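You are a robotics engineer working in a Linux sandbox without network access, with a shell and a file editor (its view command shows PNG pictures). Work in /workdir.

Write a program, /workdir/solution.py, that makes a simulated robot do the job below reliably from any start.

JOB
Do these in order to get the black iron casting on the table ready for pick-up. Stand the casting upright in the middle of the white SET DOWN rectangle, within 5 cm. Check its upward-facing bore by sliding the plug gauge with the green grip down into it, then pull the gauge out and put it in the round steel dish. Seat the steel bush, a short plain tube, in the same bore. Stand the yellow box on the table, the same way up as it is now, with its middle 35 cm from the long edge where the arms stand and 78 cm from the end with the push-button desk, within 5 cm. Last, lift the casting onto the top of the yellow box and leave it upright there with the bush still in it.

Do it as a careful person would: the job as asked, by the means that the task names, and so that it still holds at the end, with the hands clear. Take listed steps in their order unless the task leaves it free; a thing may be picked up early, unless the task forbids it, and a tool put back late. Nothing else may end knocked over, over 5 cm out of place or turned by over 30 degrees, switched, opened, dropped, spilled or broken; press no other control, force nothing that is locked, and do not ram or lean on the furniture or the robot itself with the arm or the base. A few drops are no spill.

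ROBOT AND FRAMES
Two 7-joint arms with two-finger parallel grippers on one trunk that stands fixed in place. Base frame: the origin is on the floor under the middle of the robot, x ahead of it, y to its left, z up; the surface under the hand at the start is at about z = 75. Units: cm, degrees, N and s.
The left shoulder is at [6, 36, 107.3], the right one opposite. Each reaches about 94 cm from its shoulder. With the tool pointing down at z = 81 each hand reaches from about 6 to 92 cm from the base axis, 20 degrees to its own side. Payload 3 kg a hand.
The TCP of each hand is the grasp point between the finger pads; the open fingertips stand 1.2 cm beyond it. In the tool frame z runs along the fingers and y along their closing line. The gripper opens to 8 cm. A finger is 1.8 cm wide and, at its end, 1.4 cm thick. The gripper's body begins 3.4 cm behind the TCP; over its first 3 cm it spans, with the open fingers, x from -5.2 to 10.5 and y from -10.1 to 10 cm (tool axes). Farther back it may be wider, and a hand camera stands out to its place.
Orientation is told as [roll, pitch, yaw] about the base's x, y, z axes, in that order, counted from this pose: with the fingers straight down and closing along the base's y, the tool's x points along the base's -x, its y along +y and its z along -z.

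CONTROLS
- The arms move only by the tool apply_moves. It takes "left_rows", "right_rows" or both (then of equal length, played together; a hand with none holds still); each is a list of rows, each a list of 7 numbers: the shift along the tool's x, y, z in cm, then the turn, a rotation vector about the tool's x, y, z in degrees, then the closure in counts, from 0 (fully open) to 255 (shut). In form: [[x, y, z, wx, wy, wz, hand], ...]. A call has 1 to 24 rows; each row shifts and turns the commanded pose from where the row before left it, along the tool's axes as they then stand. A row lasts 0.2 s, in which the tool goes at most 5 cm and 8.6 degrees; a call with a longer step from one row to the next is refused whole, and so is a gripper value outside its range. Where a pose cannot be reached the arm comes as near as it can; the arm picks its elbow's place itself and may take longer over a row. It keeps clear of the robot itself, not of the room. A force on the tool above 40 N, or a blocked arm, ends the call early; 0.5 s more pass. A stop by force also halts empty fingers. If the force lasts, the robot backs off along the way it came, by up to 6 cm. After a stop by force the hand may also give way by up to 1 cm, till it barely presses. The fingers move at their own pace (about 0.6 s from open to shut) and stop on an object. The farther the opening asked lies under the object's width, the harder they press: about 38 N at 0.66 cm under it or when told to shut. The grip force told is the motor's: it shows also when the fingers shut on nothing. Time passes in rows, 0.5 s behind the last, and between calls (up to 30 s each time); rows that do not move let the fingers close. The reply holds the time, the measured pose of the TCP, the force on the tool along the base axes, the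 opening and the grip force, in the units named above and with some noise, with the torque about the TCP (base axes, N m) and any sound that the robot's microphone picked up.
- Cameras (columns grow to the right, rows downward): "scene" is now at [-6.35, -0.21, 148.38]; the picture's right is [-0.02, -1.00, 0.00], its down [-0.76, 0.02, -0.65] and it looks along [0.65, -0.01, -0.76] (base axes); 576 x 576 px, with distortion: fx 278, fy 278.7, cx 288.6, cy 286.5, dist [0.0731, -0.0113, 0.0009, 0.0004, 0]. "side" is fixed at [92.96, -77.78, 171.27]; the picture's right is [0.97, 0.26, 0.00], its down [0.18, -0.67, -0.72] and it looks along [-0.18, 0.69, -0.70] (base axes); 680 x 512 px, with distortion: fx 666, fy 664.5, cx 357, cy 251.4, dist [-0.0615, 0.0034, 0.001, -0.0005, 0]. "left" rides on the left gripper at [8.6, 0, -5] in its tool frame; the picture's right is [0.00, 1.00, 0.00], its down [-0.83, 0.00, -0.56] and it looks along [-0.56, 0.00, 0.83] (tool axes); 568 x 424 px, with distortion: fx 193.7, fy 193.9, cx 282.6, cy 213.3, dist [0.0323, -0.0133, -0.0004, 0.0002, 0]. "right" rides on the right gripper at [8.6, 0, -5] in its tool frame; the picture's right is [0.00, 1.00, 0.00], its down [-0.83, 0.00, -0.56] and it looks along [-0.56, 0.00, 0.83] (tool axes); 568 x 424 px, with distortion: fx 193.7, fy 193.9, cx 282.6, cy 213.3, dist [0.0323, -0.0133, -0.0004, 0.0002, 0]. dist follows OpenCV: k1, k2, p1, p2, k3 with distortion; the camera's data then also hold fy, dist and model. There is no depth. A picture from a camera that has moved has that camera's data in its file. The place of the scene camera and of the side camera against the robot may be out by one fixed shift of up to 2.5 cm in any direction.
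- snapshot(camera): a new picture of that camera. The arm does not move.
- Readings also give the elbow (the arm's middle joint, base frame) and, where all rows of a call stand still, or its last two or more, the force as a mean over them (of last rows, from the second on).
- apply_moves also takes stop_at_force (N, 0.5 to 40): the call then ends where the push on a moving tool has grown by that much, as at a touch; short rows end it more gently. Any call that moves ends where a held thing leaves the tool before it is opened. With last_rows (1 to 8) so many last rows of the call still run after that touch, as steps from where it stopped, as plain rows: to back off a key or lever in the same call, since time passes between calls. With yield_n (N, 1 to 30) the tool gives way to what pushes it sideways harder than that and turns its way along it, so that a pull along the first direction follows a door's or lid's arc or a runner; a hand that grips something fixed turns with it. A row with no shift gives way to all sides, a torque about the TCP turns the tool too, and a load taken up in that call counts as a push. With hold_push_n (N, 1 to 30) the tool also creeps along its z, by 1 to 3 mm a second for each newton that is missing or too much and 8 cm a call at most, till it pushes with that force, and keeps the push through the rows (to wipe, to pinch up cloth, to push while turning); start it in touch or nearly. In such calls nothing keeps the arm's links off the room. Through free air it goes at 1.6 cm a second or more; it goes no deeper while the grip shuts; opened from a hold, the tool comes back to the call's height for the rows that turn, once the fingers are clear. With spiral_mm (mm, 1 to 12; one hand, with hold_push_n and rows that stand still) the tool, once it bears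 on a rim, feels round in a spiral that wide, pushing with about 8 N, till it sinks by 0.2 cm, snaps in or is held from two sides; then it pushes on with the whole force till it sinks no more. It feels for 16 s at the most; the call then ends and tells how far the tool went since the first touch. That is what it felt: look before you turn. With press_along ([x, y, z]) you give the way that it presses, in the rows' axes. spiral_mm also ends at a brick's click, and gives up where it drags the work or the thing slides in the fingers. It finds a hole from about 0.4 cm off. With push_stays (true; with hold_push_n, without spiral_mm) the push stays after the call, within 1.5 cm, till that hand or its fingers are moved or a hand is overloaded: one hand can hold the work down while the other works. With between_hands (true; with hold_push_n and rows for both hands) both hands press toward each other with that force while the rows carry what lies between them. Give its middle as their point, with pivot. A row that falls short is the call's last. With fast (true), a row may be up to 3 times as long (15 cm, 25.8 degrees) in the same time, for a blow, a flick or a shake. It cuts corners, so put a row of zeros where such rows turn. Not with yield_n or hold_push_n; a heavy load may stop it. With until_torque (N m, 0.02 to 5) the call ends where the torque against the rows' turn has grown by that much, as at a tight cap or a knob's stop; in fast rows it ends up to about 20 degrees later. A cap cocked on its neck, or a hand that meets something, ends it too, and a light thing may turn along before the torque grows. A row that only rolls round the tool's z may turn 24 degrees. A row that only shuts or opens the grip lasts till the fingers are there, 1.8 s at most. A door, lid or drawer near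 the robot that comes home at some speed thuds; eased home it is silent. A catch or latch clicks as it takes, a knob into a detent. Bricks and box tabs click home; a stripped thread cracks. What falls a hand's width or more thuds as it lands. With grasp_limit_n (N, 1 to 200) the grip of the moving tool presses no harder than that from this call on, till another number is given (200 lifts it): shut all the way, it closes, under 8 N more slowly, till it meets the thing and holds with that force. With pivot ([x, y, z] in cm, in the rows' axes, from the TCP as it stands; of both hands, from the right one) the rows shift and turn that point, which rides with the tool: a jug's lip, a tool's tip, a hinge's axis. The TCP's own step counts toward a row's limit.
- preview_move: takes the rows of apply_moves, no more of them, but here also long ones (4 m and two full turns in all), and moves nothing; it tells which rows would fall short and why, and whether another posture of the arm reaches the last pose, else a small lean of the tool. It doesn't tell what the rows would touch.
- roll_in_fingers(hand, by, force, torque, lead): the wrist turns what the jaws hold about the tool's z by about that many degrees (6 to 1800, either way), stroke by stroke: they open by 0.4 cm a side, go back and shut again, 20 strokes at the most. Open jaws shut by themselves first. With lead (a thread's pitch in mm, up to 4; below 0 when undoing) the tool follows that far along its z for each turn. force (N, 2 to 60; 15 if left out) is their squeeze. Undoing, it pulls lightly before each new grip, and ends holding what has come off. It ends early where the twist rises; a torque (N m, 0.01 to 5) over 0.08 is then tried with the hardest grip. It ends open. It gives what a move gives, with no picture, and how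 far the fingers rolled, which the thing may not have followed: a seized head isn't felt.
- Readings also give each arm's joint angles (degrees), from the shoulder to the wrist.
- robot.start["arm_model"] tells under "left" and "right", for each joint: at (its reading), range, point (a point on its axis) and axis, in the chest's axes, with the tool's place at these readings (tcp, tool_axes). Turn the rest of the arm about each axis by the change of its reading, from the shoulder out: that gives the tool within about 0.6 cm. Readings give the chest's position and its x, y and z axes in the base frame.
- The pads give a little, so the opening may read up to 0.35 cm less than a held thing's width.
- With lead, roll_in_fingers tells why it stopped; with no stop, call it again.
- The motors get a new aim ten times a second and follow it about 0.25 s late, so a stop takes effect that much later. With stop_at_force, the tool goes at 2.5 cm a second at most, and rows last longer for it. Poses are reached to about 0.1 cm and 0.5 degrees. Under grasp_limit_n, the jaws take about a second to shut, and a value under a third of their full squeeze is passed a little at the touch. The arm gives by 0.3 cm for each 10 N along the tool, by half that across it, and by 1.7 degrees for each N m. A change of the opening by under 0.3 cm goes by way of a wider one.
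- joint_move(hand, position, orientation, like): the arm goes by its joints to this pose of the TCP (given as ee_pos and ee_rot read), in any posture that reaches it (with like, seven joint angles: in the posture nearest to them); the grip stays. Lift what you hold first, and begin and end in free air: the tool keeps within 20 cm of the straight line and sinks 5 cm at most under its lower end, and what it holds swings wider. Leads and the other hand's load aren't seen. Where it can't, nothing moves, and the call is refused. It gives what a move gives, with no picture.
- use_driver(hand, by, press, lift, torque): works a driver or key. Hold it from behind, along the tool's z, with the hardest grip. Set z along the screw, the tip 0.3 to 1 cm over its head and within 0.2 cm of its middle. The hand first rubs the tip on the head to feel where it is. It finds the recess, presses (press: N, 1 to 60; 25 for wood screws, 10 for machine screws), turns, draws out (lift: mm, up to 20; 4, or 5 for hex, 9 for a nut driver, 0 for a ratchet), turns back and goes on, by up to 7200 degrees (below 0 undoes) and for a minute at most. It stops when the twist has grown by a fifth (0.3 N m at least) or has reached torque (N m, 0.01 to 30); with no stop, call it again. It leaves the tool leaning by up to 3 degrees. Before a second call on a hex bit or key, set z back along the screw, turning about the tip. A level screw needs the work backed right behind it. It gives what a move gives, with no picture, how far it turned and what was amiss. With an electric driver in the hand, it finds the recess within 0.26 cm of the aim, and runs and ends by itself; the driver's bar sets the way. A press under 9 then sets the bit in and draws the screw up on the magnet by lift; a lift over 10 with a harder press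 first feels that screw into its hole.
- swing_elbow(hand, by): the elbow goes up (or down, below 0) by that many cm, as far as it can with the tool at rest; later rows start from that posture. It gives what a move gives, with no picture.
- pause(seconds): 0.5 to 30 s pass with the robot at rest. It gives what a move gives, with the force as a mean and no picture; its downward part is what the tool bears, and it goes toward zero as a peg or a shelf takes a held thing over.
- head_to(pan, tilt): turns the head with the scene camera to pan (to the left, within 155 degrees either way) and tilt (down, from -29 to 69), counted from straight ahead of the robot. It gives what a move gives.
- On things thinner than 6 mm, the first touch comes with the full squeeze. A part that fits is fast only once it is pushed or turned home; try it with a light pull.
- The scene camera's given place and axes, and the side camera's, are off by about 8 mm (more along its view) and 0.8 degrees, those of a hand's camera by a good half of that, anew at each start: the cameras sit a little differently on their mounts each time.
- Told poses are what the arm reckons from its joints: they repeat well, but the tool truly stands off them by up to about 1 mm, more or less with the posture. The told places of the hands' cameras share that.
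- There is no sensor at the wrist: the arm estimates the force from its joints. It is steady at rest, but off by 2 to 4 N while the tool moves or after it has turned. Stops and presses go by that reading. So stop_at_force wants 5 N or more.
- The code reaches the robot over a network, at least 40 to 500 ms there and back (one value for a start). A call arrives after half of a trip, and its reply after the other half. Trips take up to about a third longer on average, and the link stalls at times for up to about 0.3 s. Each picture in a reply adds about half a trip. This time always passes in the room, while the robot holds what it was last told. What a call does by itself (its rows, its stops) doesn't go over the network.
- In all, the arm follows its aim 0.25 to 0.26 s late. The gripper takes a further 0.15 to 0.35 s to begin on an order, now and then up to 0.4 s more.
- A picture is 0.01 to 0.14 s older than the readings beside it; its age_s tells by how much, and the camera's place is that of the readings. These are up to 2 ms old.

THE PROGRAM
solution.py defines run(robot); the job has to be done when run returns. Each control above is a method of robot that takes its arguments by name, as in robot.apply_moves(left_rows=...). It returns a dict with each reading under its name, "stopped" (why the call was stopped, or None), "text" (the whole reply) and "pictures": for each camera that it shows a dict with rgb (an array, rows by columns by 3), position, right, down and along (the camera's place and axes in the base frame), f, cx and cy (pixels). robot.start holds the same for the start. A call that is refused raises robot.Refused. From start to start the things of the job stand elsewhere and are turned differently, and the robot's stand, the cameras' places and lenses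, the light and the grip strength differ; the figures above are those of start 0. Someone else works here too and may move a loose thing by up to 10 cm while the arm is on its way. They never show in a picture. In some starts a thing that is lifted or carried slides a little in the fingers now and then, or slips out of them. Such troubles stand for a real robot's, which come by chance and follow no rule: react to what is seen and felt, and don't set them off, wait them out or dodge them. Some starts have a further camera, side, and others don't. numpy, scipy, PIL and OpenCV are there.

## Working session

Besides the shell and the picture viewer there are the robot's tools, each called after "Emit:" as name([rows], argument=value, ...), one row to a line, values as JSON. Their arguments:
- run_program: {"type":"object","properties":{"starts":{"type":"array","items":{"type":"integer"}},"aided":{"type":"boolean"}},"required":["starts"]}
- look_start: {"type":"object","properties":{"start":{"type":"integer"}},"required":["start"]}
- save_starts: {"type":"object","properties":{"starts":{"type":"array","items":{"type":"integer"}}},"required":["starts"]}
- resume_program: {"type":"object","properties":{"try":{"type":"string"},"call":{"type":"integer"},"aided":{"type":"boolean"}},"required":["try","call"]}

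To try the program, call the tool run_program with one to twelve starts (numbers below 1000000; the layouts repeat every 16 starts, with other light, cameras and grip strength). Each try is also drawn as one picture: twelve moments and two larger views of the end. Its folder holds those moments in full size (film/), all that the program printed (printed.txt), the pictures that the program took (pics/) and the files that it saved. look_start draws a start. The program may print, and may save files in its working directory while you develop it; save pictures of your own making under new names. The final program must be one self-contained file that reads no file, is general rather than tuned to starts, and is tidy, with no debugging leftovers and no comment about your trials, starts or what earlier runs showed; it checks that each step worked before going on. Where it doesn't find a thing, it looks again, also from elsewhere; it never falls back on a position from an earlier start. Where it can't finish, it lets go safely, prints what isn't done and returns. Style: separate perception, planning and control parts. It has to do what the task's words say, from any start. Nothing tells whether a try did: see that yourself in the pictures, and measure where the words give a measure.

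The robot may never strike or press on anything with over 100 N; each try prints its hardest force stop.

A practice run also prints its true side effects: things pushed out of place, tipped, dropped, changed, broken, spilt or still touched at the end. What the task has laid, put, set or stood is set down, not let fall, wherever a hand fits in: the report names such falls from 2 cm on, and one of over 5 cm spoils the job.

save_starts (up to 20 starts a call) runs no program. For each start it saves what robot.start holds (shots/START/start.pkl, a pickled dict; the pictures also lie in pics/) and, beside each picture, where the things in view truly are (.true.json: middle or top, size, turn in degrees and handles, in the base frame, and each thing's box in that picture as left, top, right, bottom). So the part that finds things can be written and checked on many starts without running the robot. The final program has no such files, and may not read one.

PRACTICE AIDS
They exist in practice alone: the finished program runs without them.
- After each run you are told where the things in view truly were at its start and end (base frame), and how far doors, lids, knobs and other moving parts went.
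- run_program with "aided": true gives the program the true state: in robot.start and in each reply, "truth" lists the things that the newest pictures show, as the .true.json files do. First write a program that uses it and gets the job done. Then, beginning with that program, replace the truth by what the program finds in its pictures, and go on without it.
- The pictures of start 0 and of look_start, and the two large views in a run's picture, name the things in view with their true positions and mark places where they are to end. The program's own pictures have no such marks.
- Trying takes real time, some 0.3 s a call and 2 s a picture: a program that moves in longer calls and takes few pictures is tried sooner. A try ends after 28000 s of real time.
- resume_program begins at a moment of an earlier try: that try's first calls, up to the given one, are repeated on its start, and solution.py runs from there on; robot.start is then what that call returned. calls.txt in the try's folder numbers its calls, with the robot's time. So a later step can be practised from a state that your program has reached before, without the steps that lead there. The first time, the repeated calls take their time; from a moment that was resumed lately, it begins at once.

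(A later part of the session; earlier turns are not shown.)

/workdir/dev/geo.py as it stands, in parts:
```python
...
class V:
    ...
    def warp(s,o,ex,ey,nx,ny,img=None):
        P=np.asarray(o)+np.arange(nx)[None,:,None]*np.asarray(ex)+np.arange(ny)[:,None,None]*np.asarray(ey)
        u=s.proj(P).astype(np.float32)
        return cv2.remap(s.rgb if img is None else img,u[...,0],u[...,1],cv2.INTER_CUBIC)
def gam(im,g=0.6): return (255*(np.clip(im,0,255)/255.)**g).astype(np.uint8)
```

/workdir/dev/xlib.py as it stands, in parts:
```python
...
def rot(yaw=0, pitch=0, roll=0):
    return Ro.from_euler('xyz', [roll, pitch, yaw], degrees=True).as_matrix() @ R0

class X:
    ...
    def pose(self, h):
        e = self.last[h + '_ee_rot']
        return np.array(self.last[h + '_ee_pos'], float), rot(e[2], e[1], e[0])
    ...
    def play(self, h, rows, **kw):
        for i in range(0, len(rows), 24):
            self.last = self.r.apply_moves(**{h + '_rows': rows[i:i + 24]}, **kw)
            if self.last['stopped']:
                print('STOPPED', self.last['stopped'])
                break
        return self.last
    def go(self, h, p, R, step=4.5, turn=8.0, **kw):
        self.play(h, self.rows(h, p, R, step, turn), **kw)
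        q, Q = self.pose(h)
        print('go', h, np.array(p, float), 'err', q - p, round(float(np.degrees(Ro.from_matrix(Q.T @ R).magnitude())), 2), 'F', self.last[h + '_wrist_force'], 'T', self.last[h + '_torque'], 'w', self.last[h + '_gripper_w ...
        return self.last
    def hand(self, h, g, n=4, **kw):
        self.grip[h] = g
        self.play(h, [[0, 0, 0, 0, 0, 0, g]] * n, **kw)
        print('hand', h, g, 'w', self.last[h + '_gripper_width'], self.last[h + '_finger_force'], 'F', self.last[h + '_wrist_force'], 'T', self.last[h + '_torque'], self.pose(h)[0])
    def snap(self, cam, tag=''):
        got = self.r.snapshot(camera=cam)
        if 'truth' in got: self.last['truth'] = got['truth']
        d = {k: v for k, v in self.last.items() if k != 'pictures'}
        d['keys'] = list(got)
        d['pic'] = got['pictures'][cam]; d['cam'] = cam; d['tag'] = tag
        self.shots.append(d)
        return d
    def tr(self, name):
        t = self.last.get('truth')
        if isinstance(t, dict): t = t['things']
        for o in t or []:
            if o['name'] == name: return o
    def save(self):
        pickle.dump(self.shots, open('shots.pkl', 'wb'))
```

View /workdir/v/a.png

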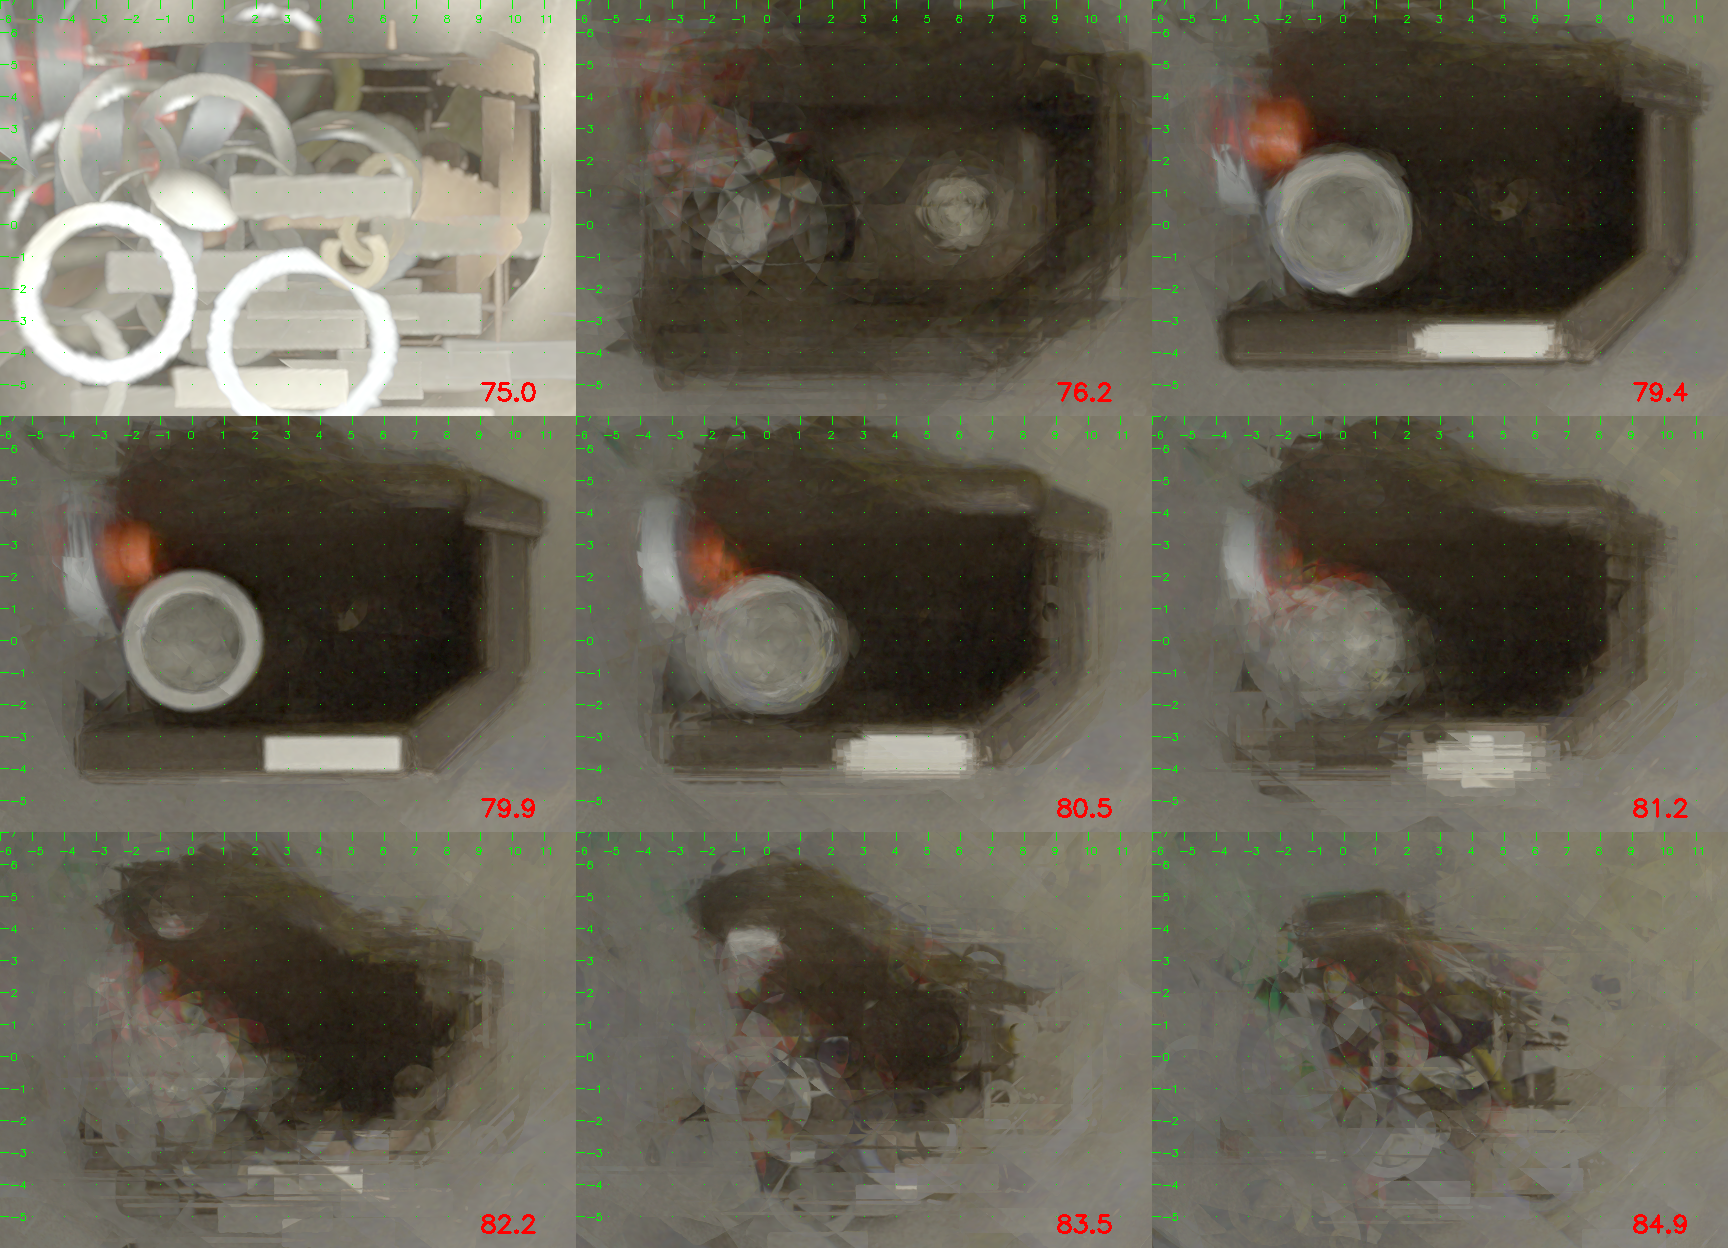

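```bash
cd /workdir/dev && cat >> geo.py <<'EOF'
def grid(im,s,x0,y0,dy=-1,col=(0,255,0)):
    im=np.ascontiguousarray(im); h,w=im.shape[:2]
    for k in range(int(w/s)+1):
        cv2.line(im,(int(s*k),0),(int(s*k),6),col,1); cv2.putText(im,str(k+x0),(int(s*k)-5,18),0,0.35,col,1)
        for j in range(int(h/s)+1):
            if s*j<h and s*k<w: im[int(s*j),int(s*k)]=col
    for k in range(int(h/s)+1): cv2.line(im,(0,int(s*k)),(6,int(s*k)),col,1); cv2.putText(im,str(y0+dy*k),(8,int(s*k)+4),0,0.35,col,1)
    return im
EOF
cat > m3.py <<'EOF'
from geo import *
S=pickle.load(open('../runs/003_start0/shots.pkl','rb'))
m=np.load('mount0.npy')
vs={d['tag']:V(d['pic'],m) for d in S}
th=np.radians(-53.28); ex=np.array([np.cos(th),np.sin(th),0]); ey=np.array([-np.sin(th),np.cos(th),0]); o=np.array([41.52,-4.95,75]); ez=np.array([0,0,1.])
ims=[]; s=1/32
for tag,y in [('castlow45',3.8),('castlow0',3.8),('castlow180',5.2)]:
    im=gam(vs[tag].warp(o-6*ex+y*ey+12*ez,ex*s,-ez*s,32*18,32*13),0.5); ims.append(grid(im,32,-6,12))
row2=[]
for tag,c in [('gauge',[46.35,6.7]),('bush',[57.5,-18.65]),('castlow45',[46.35,6.7])]:
    v=vs[tag]; c=np.array(c+[75.]); d=c-v.p; d[2]=0; d/=np.linalg.norm(d); e=np.array([d[1],-d[0],0])
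    im=gam(v.warp(c-9*e+12*ez,e*s,-ez*s,32*18,32*13),0.6); row2.append(grid(im,32,-9,12))
row3=[]
for tag,c,z in [('gauge',[46.35,6.7],85.4),('bush',[57.5,-18.65],80.2),('gauge',[46.35,6.7],77.7)]:
    v=vs[tag]; c=np.array(c+[z]);
    im=gam(v.warp(c+[-9,6,0],[s,0,0],[0,-s,0],32*18,32*13),0.6); row3.append(grid(im,32,-9,6))
cv2.imwrite('../v/a.png',np.vstack([np.hstack(ims),np.hstack(row2),np.hstack(row3)])[:,:,::-1])
EOF
python3 m3.py
```

```text
(no output)
```

View /workdir/v/a.png

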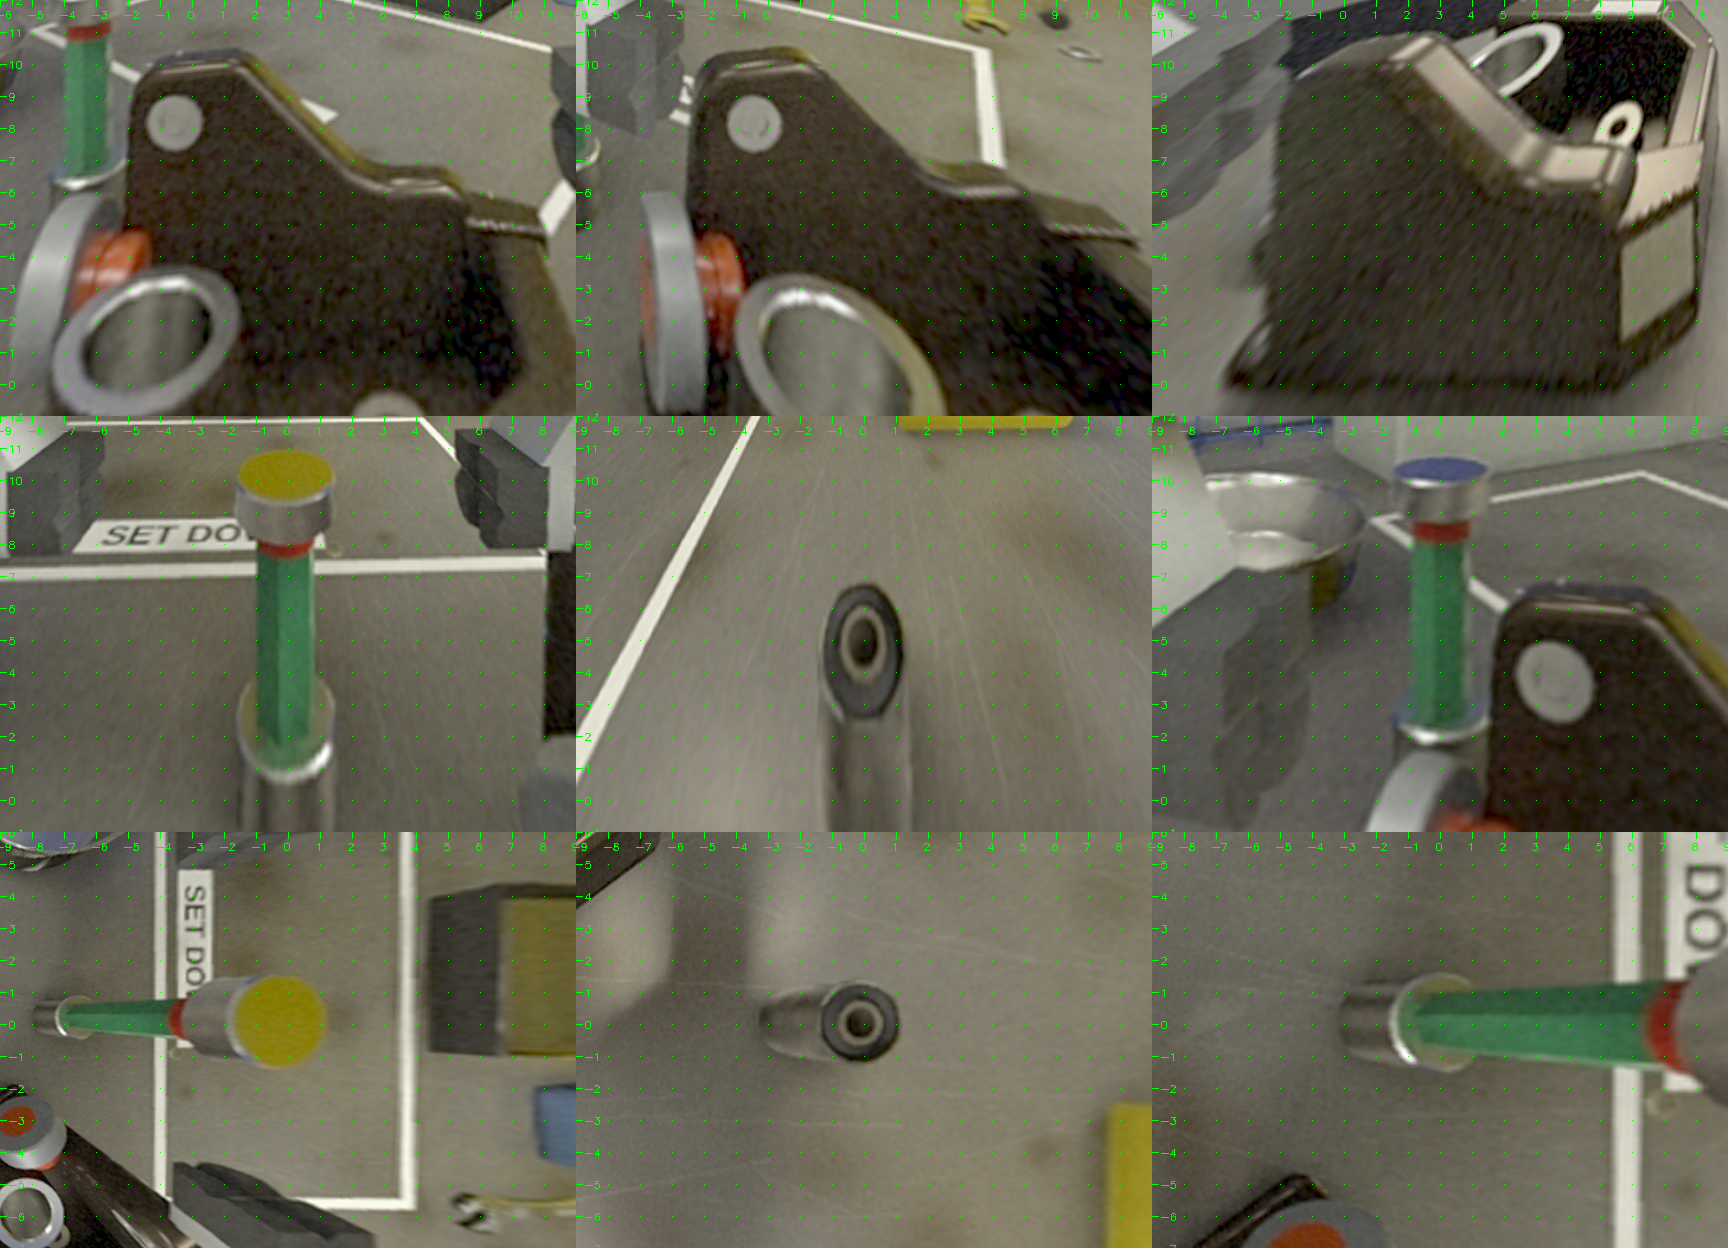

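```bash
cd /workdir/dev && cat > e2.py <<'EOF'

def frame(x):
    t = x.tr('iron casting'); b = x.tr('bore')
    th = np.radians(t['yaw']); ex = np.array([np.cos(th), np.sin(th), 0]); ey = np.array([-np.sin(th), np.cos(th), 0])
    return np.array([b['top'][0] + 0.1, b['top'][1] - 0.2, 75.0]), ex, ey, t['yaw']

def weigh(x, h):
    r = x.r.pause(seconds=1.0); x.last = r
    x.snap('scene'); t = x.tr('iron casting')
    print('   weigh', r[h + '_wrist_force'], r[h + '_torque'], r[h + '_ee_pos'], r[h + '_ee_rot'], r[h + '_gripper_width'], t and (t['centre'], t['yaw'], t['tilt'], t['foot_top_z']))

def run(robot):
    x = X(robot); x.snap('scene')
    x.go('left', [45, 40, 120], rot(0))
    h = 'right'
    for name, (a, b, z), dyaw, op in [('tall', (3.0, 4.5, 6.8), 0, 140), ('boss', (0, 0, 4.2), 110, 60)]:
        x.snap('scene')
        o, ex, ey, yaw = frame(x)
        p = o + a * ex + b * ey + [0, 0, z]
        R = rot(yaw + dyaw)
        x.grip[h] = op
        x.go(h, p + [0, 0, 8], R)
        x.go(h, p, R, stop_at_force=8)
        weigh(x, h)
        x.hand(h, 255, 6)
        x.snap(h, name + 'grip')
        weigh(x, h)
        x.go(h, p + [0, 0, 1], R, step=0.5)
        weigh(x, h)
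        x.go(h, p + [0, 0, 4], R, step=0.5)
        weigh(x, h)
        x.snap(h, name + 'lift'); x.snap('side', name)
        x.last = x.r.pause(seconds=5.0)
        weigh(x, h)
        q, Q = x.pose(h)
        x.go(h, [q[0], q[1], p[2]], R, step=0.5)
        weigh(x, h)
        x.hand(h, op, 6)
        x.go(h, p + [0, 0, 10], R)
    x.save()
EOF
cat xlib.py e2.py > ../solution.py
```

```text
(no output)
```

Emit:
run_program(starts=[0], aided=true)

```text
start 0: the program ran to its end; ended at 82 s after 52 calls; force stops 4, the hardest at 40 N; side effects: none; picture: runs/004_start0/film.png
truly, at the start (base frame, cm): iron casting middle [43.8, -7.3, 79.9], turned -53.0 degrees; fixture table set-down area top [66.0, 12.0, 75.0], turned -180.0 degrees; plug gauge middle [46.2, 7.0, 80.2], turned 77.0 degrees; bore top [41.4, -4.7, 76.2], turned -53.0 degrees; steel parts dish middle [43.7, 25.0, 77.1], turned 170.0 degrees; steel bush middle [57.4, -18.4, 77.6], turned 65.0 degrees; yellow box middle [83.9, -29.7, 85.8], turned 89.0 degrees; fixture table top [88.0, -2.0, 75.0], turned -180.0 degrees
truly, at the end (base frame, cm): iron casting middle [41.9, -7.5, 79.9], turned -40.0 degrees; fixture table set-down area top [66.0, 12.0, 75.0], turned -180.0 degrees; plug gauge middle [46.2, 7.0, 80.2], turned 77.0 degrees; bore top [39.0, -5.6, 76.2], turned -40.0 degrees; steel parts dish middle [43.7, 25.0, 77.1], turned 170.0 degrees; steel bush middle [57.4, -18.4, 77.6], turned 65.0 degrees; yellow box middle [83.9, -29.7, 85.8], turned 89.0 degrees; fixture table top [88.0, -2.0, 75.0], turned -180.0 degrees; outer green start button middle [62.5, 43.7, 81.8], slid to -0.0 (shut 0.0, open 0.4); washer middle [80.0, -14.3, 75.1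], turned -180.0 degrees
truly, parts that move: outer green start button slides from 0 (shut) to 4 (open) mm: -0 at the start, -0 to -0 on the way, -0 at the end; blue reset button slides from 0 (shut) to 4 (open) mm: -0 at the start, -0 to -0 on the way, -0 at the end
 30.8, 99.9] t 42.3 []
go right [41.6 -5.  87.2] err [-0.04 -0.12 -0.05] 0.22 F [0.8, 1.9, 2.9] T [-0.41, -0.02, 0.13] w 6.11 0.2 q [-4.4, 11.2, 43.6, 142.8, -16.0, 30.1, -4.5] t 46.4 []
STOPPED stopped in row 2 (right hand): the force on the tool changed by as much as was asked; the commanded pose now lies on the row's line, as far along as the tool got
go right [41.6 -5.  79.2] err [-0.04  0.04  3.06] 0.14 F [-0.6, 0.6, 0.7] T [0.16, -0.05, 0.08] w 6.11 0.1 q [0.2, 20.3, 36.8, 141.1, -29.2, 25.3, 5.1] t 49.5 []
   weigh [-0.9, 0.9, 0.2] [0.1, -0.06, 0.01] [41.56, -4.96, 82.26] [-0.1, 0.1, 56.8] 6.11 ([42.4, -8.0, 79.9], -42.0, 0, [75.0, 84.9])
hand right 255 w 0.0 30.1 F [-0.4, 0.5, -0.6] T [0.1, -0.04, -0.13] [41.57 -4.98 82.27]
   weigh [-0.5, 0.6, -0.7] [0.05, -0.01, -0.14] [41.57, -4.97, 82.26] [-0.1, 0.1, 56.8] 0.0 ([42.4, -8.0, 79.9], -42.0, 0, [75.0, 84.9])
STOPPED stopped in row 4 (right hand): the force on the tool passed its limit at 40 N (the readings are from after the stop); the commanded pose is now the measured one
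go right [41.6 -5.  80.2] err [-0.05  0.    1.2 ] 0.17 F [-1.4, 0.3, -0.1] T [0.03, -0.25, 0.05] w 1.41 0.1 q [1.5, 21.6, 35.1, 140.9, -31.2, 24.2, 6.6] t 58.5 []
   weigh [-1.4, 0.2, -0.2] [0.1, -0.25, 0.13] [41.56, -5.0, 81.42] [-0.1, 0.0, 56.9] 0.0 ([42.4, -8.0, 79.9], -42.0, 0, [75.0, 84.9])
go right [41.6 -5.  83.2] err [ 0.06 -0.01 -0.04] 0.22 F [-1.1, 0.7, -1.3] T [0.13, -0.29, 0.31] w 0.0 0.0 q [-1.0, 18.8, 38.3, 141.5, -27.2, 26.1, 3.7] t 62.4 []
   weigh [-0.7, 0.4, -1.3] [0.22, -0.32, 0.14] [41.65, -4.99, 83.16] [-0.1, 0.0, 56.9] 0.0 ([42.4, -8.0, 79.9], -42.0, 0, [75.0, 84.9])
   weigh [-1.1, 0.5, -1.3] [0.15, -0.16, 0.02] [41.65, -4.99, 83.16] [-0.1, 0.0, 56.9] 0.0 ([42.4, -8.0, 79.9], -42.0, 0, [75.0, 84.9])
STOPPED stopped in row 5 (right hand): the force on the tool passed its limit at 40 N (the readings are from after the stop); the commanded pose is now the measured one
go right [41.65 -4.99 79.2 ] err [0.02 0.01 2.27] 0.14 F [-0.3, 0.2, -2.1] T [-0.15, -0.07, 0.12] w 0.0 0.1 q [1.5, 21.6, 35.0, 140.8, -31.0, 24.3, 6.3] t 75.3 []
   weigh [-0.5, -0.3, -1.5] [-0.12, 0.16, 0.16] [41.66, -4.98, 81.49] [-0.1, 0.0, 56.9] 0.0 ([42.4, -8.0, 79.9], -42.0, 0, [75.0, 84.9])
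hand right 60 w 6.08 0.0 F [3.9, -4.2, -0.5] T [0.15, 0.01, 0.24] [41.85 -5.18 81.49]
go right [41.6 -5.  89.2] err [-0.18  0.23 -0.06] 0.42 F [-0.1, -0.7, -1.4] T [0.03, -0.17, 0.05] w 6.14 0.2 q [-8.3, 8.0, 48.5, 142.7, -10.9, 32.5, -8.2] t 81.7 []
```

```bash
cd /workdir; head -24 runs/004_start0/printed.txt; python3 - <<'EOF'
import pickle,cv2,numpy as np
S=pickle.load(open('runs/004_start0/shots.pkl','rb'))
ims=[]
for d in S:
    if d['tag'].startswith('tall'):
        im=d['pic']['rgb'][:,:,::-1]
        if d['cam']=='side': im=im[150:400,50:385]
        im=(255*(im/255.)**0.7).astype(np.uint8)
        im=cv2.resize(im,(568,424),interpolation=cv2.INTER_CUBIC); cv2.putText(im,d['tag'],(10,30),0,0.8,(0,0,255),2); ims.append(im)
cv2.imwrite('v/a.png',np.hstack(ims))
EOF
```

```text
go left [ 45.  40. 120.] err [0.02 0.04 0.  ] 0.22 F [2.4, -0.5, -0.7] T [0.05, 0.46, 0.02] w 8.0 0.1 q [4.5, -30.8, -8.2, 129.6, -4.0, 80.8, -2.0] t 2.4 []
go right [46.9  -4.59 89.8 ] err [-0.07 -0.03  0.07] 0.32 F [0.1, -0.7, -1.1] T [0.01, 0.19, 0.03] w 3.62 0.0 q [10.5, 11.4, 26.7, 134.0, -8.6, 36.5, 96.7] t 5.2 []
go right [46.9  -4.59 81.8 ] err [0.09 0.06 0.03] 0.28 F [-1.3, -0.9, 0.3] T [0.1, -0.36, 0.16] w 3.62 0.1 q [15.2, 22.8, 20.4, 133.3, -18.2, 26.2, 103.5] t 9.2 []
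   weigh [-1.1, -0.8, 0.3] [0.02, -0.3, 0.04] [46.98, -4.54, 81.83] [0.2, -0.2, -53.0] 3.62 ([43.8, -7.3, 79.9], -53.0, 0, [75.0, 84.9])
hand right 255 w 1.6 38.2 F [-0.7, -0.2, 0.3] T [0.11, -0.62, 0.21] [46.99 -4.53 81.83]
   weigh [-0.8, -0.8, 1.8] [0.04, 0.0, 0.29] [46.99, -4.53, 81.83] [0.1, -0.4, -52.9] 1.6 ([43.8, -7.3, 79.9], -53.0, 0, [75.0, 84.9])
go right [46.9  -4.59 82.8 ] err [-0.16 -0.11 -0.89] 0.41 F [-3.0, -0.9, -25.2] T [0.12, -0.93, 0.14] w 1.6 38.5 q [14.8, 22.2, 20.7, 134.2, -17.7, 25.5, 103.1] t 17.8 []
   weigh [-3.0, -1.5, -26.5] [0.24, -0.82, -0.13] [46.89, -4.61, 82.03] [0.9, 0.3, -53.1] 1.6 ([43.7, -7.4, 80.1], -53.0, 1, [75.0, 85.1])
go right [46.9  -4.59 85.8 ] err [ 0.1  -0.01  0.75] 0.32 F [0.1, 0.0, -32.6] T [0.35, -0.94, 0.0] w 1.95 37.9 q [12.3, 15.9, 24.2, 134.1, -11.8, 32.0, 98.8] t 22.6 []
   weigh [-0.2, -0.9, -33.3] [0.54, -0.95, 0.11] [46.97, -4.58, 86.57] [-0.8, 0.2, -52.9] 1.98 ([44.1, -7.0, 83.3], -53.0, 11, [77.3, 89.3])
   weigh [-0.2, -1.0, -33.2] [0.5, -0.8, 0.28] [46.97, -4.58, 86.57] [-0.8, 0.1, -52.9] 1.98 ([44.1, -7.0, 83.3], -53.0, 11, [77.3, 89.3])
go right [46.97 -4.58 81.8 ] err [0.13 0.1  0.86] 0.62 F [-2.3, -1.4, -7.6] T [0.56, -0.5, 0.46] w 1.6 37.8 q [15.1, 21.8, 20.8, 132.9, -16.7, 28.1, 102.1] t 37.0 []
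   weigh [1.9, 2.4, -6.3] [0.18, -0.97, 0.2] [47.1, -4.49, 82.66] [-0.4, -0.2, -52.8] 1.6 ([44.0, -7.3, 79.9], -53.0, 0, [75.0, 84.9])
STOPPED stopped in row 1 (right hand): the force on the tool passed its limit at 40 N (the readings are from after the stop); the commanded pose is now the measured one
hand right 140 w 3.55 0.1 F [-1.3, -0.9, -0.2] T [-0.08, -0.29, 0.17] [47.17 -4.54 82.86]
STOPPED stopped in row 2 (right hand): the force on the tool passed its limit at 40 N (the readings are from after the stop); the commanded pose is now the measured one
go right [46.9  -4.59 91.8 ] err [ 0.07  0.04 -7.15] 0.93 F [-0.2, 0.4, -0.1] T [-0.01, -0.24, -0.01] w 1.76 0.5 q [13.8, 18.9, 22.4, 133.3, -13.7, 30.8, 99.9] t 42.3 []
go right [41.6 -5.  87.2] err [-0.04 -0.12 -0.05] 0.22 F [0.8, 1.9, 2.9] T [-0.41, -0.02, 0.13] w 6.11 0.2 q [-4.4, 11.2, 43.6, 142.8, -16.0, 30.1, -4.5] t 46.4 []
STOPPED stopped in row 2 (right hand): the force on the tool changed by as much as was asked; the commanded pose now lies on the row's line, as far along as the tool got
go right [41.6 -5.  79.2] err [-0.04  0.04  3.06] 0.14 F [-0.6, 0.6, 0.7] T [0.16, -0.05, 0.08] w 6.11 0.1 q [0.2, 20.3, 36.8, 141.1, -29.2, 25.3, 5.1] t 49.5 []
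   weigh [-0.9, 0.9, 0.2] [0.1, -0.06, 0.01] [41.56, -4.96, 82.26] [-0.1, 0.1, 56.8] 6.11 ([42.4, -8.0, 79.9], -42.0, 0, [75.0, 84.9])
hand right 255 w 0.0 30.1 F [-0.4, 0.5, -0.6] T [0.1, -0.04, -0.13] [41.57 -4.98 82.27]
   weigh [-0.5, 0.6, -0.7] [0.05, -0.01, -0.14] [41.57, -4.97, 82.26] [-0.1, 0.1, 56.8] 0.0 ([42.4, -8.0, 79.9], -42.0, 0, [75.0, 84.9])
STOPPED stopped in row 4 (right hand): the force on the tool passed its limit at 40 N (the readings are from after the stop); the commanded pose is now the measured one
```

View /workdir/v/a.png

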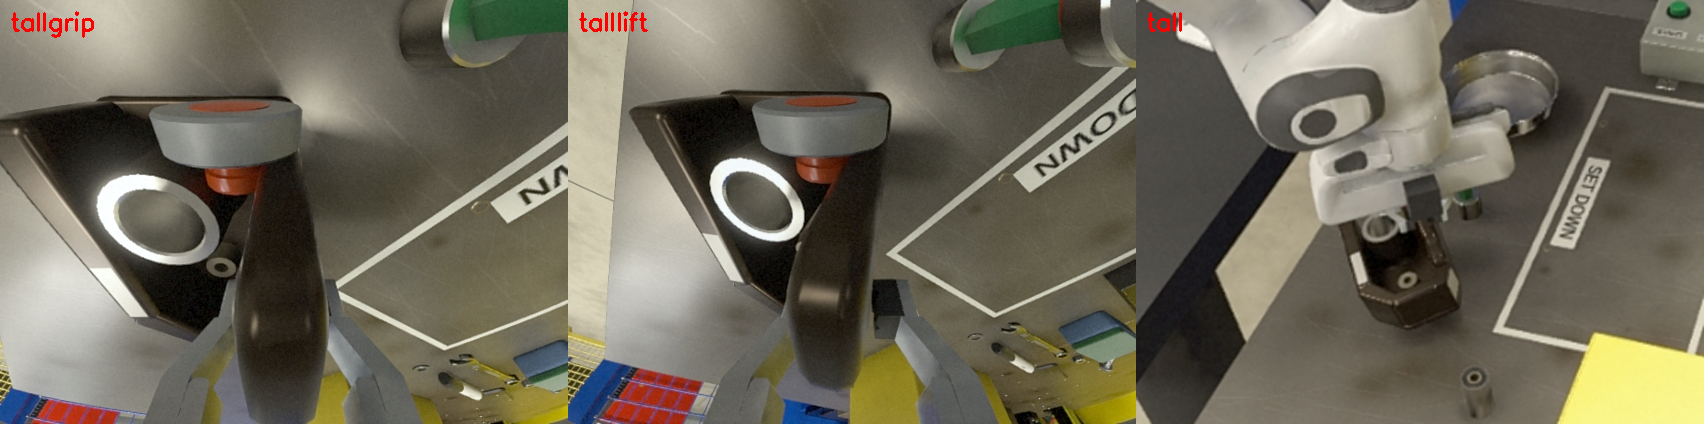

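```bash
cd /workdir/dev && cat > e2.py <<'EOF'

def frame(x):
    t = x.tr('iron casting'); b = x.tr('bore')
    th = np.radians(t['yaw']); ex = np.array([np.cos(th), np.sin(th), 0]); ey = np.array([-np.sin(th), np.cos(th), 0])
    return np.array([b['top'][0] + 0.1, b['top'][1] - 0.2, 75.0]), ex, ey, t['yaw']

def weigh(x, h):
    r = x.r.pause(seconds=1.0); x.last = r
    x.snap('scene'); t = x.tr('iron casting')
    print('   weigh', r[h + '_wrist_force'], r[h + '_torque'], r[h + '_ee_pos'], r[h + '_ee_rot'], r[h + '_gripper_width'], t and (t['centre'], t['yaw'], t['tilt'], t['foot_top_z']))

def rel(x, h, d, n, **kw):
    q, Q = x.pose(h)
    x.play(h, [[*map(float, Q.T @ np.array(d) / n), 0, 0, 0, x.grip[h]]] * n, **kw)
    r = x.last
    extra = [l for l in r['text'].split('\n') if not l.startswith(('left_', 'right_', 'chest', 'head', 'clock'))]
    print('rel', d, n, kw, r[h + '_wrist_force'], r[h + '_ee_pos'], r[h + '_gripper_width'], r['clock'], extra)

def run(robot):
    x = X(robot); x.snap('scene')
    x.go('left', [45, 40, 120], rot(0))
    h = 'right'
    for name, (a, b, z), dyaw, op in [('tall', (3.0, 4.5, 6.8), 0, 140), ('deep', (3.2, 4.5, 5.0), 0, 150)]:
        x.snap('scene')
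        o, ex, ey, yaw = frame(x)
        p = o + a * ex + b * ey + [0, 0, z]
        R = rot(yaw + dyaw)
        x.grip[h] = op
        x.go(h, p + [0, 0, 8], R)
        x.go(h, p, R, stop_at_force=8)
        rel(x, h, [0, 0, 0.2], 1)
        weigh(x, h)
        x.hand(h, 255, 6)
        weigh(x, h)
        rel(x, h, [0, 0, 4], 4)
        weigh(x, h)
        x.snap(h, name + 'lift'); x.snap('side', name)
        rel(x, h, [0, 0, 4], 4)
        rel(x, h, [0, 0, -2], 2)
        weigh(x, h)
        for n in (8, 4, 2):
            rel(x, h, [0, -8, 0], n)
            rel(x, h, [0, 8, 0], n)
            weigh(x, h)
        rel(x, h, [0, 0, 8], 2)
        rel(x, h, [0, 0, -8], 2)
        weigh(x, h)
        rel(x, h, [0, 0, -7], 14, stop_at_force=20)
        weigh(x, h)
        x.hand(h, op, 6)
        weigh(x, h)
        rel(x, h, [0, 0, 8], 4)
    x.save()
EOF
cat xlib.py e2.py > ../solution.py
```

```text
(no output)
```

Emit:
run_program(starts=[0], aided=true)

```text
start 0: the program ran to its end; ended at 120 s after 84 calls; force stops 1, the hardest at 40 N; side effects: none; picture: runs/005_start0/film.png
truly, at the start (base frame, cm): iron casting middle [43.8, -7.3, 79.9], turned -53.0 degrees; fixture table set-down area top [66.0, 12.0, 75.0], turned -180.0 degrees; plug gauge middle [46.2, 7.0, 80.2], turned 77.0 degrees; bore top [41.4, -4.7, 76.2], turned -53.0 degrees; steel parts dish middle [43.7, 25.0, 77.1], turned 170.0 degrees; steel bush middle [57.4, -18.4, 77.6], turned 65.0 degrees; yellow box middle [83.9, -29.7, 85.8], turned 89.0 degrees; fixture table top [88.0, -2.0, 75.0], turned -180.0 degrees
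truly, at the end (base frame, cm): iron casting middle [46.0, -18.8, 79.9], turned -47.0 degrees; fixture table set-down area top [66.0, 12.0, 75.0], turned -180.0 degrees; plug gauge middle [46.2, 7.0, 80.2], turned 77.0 degrees; bore top [43.4, -16.5, 76.2], turned -47.0 degrees; steel parts dish middle [43.7, 25.0, 77.1], turned 170.0 degrees; steel bush middle [57.4, -18.4, 77.6], turned 65.0 degrees; yellow box middle [83.9, -29.7, 85.8], turned 89.0 degrees; fixture table top [88.0, -2.0, 75.0], turned -180.0 degrees; washer middle [80.0, -14.3, 75.1], turned -180.0 degrees; spanner middle [88.5, -8.6, 75.4], turned -177.0 degrees; outer green start button middle [62.5, 43.7, 81.8], slid to -0.0 (shut 0.0, open 0.4); marker pen middle [90.5, -13.8, 75.9], turned 176.0 degrees; sponge middle [91.5, -1.3, 76.6]
truly, parts that move: outer green start button slides from 0 (shut) to 4 (open) mm: -0 at the start, -0 to -0 on the way, -0 at the end; blue reset button slides from 0 (shut) to 4 (open) mm: -0 at the start, -0 to -0 on the way, -0 at the end
7] [0.26, -0.55, -0.17] [49.5, -9.2, 87.06] [-0.1, 0.1, -54.0] 1.98 ([46.4, -11.1, 83.4], -54.0, 13, [77.0, 89.9])
STOPPED stopped in row 2 (right hand): the force on the tool passed its limit at 40 N (the readings are from after the stop); the commanded pose is now the measured one
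rel [0, -8, 0] 2 {} [-0.5, -0.5, 0.2] [49.78, -17.25, 88.25] 0.0 99.9 ["right joints allow a turn about the tool's z of: [40.0, -330.0]", 'stops so far: 1, the hardest at 40 N', 'stopped in row 2 (right hand): the force on the tool passed its limit at 40 N (the readings are from after the stop); the commanded pose is now the measured one']
rel [0, 8, 0] 2 {} [-1.7, -2.4, 1.9] [49.57, -9.26, 87.13] 0.0 101.1 ["right joints allow a turn about the tool's z of: [30.0, -340.0]", 'stops so far: 1, the hardest at 40 N']
   weigh [-1.4, -2.0, 1.5] [0.17, -0.03, 0.07] [49.56, -9.26, 87.11] [0.4, 0.3, -53.6] 0.0 ([46.8, -17.9, 79.9], -52.0, 0, [75.0, 84.9])
rel [0, 0, 8] 2 {} [-0.8, -0.8, -0.2] [49.55, -9.21, 95.08] 0.0 104.6 ["right joints allow a turn about the tool's z of: [30.0, -330.0]", 'stops so far: 1, the hardest at 40 N']
rel [0, 0, -8] 2 {} [-2.0, -0.5, 0.9] [49.64, -9.23, 87.11] 0.0 105.8 ["right joints allow a turn about the tool's z of: [30.0, -340.0]", 'stops so far: 1, the hardest at 40 N']
   weigh [-1.8, -0.7, 0.7] [-0.12, 0.04, -0.03] [49.63, -9.23, 87.1] [0.4, 0.3, -53.6] 0.0 ([46.8, -17.9, 79.9], -52.0, 0, [75.0, 84.9])
STOPPED stopped in row 14 (right hand): the force on the tool changed by as much as was asked; the commanded pose now lies on the row's line, as far along as the tool got
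rel [0, 0, -7] 14 {'stop_at_force': 20} [1.7, 0.2, 1.3] [49.61, -9.22, 81.36] 0.0 111.7 ["right joints allow a turn about the tool's z of: [80.0, -340.0]", 'stops so far: 1, the hardest at 40 N', "stopped in row 14 (right hand): the force on the tool changed by as much as was asked; the commanded pose now lies on the row's line, as far along as the tool got"]
   weigh [1.6, 0.2, 1.5] [0.02, -0.03, -0.05] [49.62, -9.22, 81.37] [0.2, 0.0, -53.7] 0.0 ([46.8, -17.9, 79.9], -52.0, 0, [75.0, 84.9])
hand right 150 w 3.26 0.1 F [2.6, 3.6, 0.6] T [-0.22, -0.04, 0.11] [49.69 -9.07 81.44]
   weigh [2.6, 3.7, 0.5] [-0.22, 0.0, 0.09] [49.69, -9.07, 81.44] [0.4, 0.1, -53.7] 3.26 ([46.1, -18.8, 79.9], -47.0, 0, [75.0, 84.9])
rel [0, 0, 8] 4 {} [0.2, 1.6, -0.4] [49.65, -9.28, 89.36] 3.3 120.3 ["right joints allow a turn about the tool's z of: [30.0, -330.0]", 'stops so far: 1, the hardest at 40 N']
```

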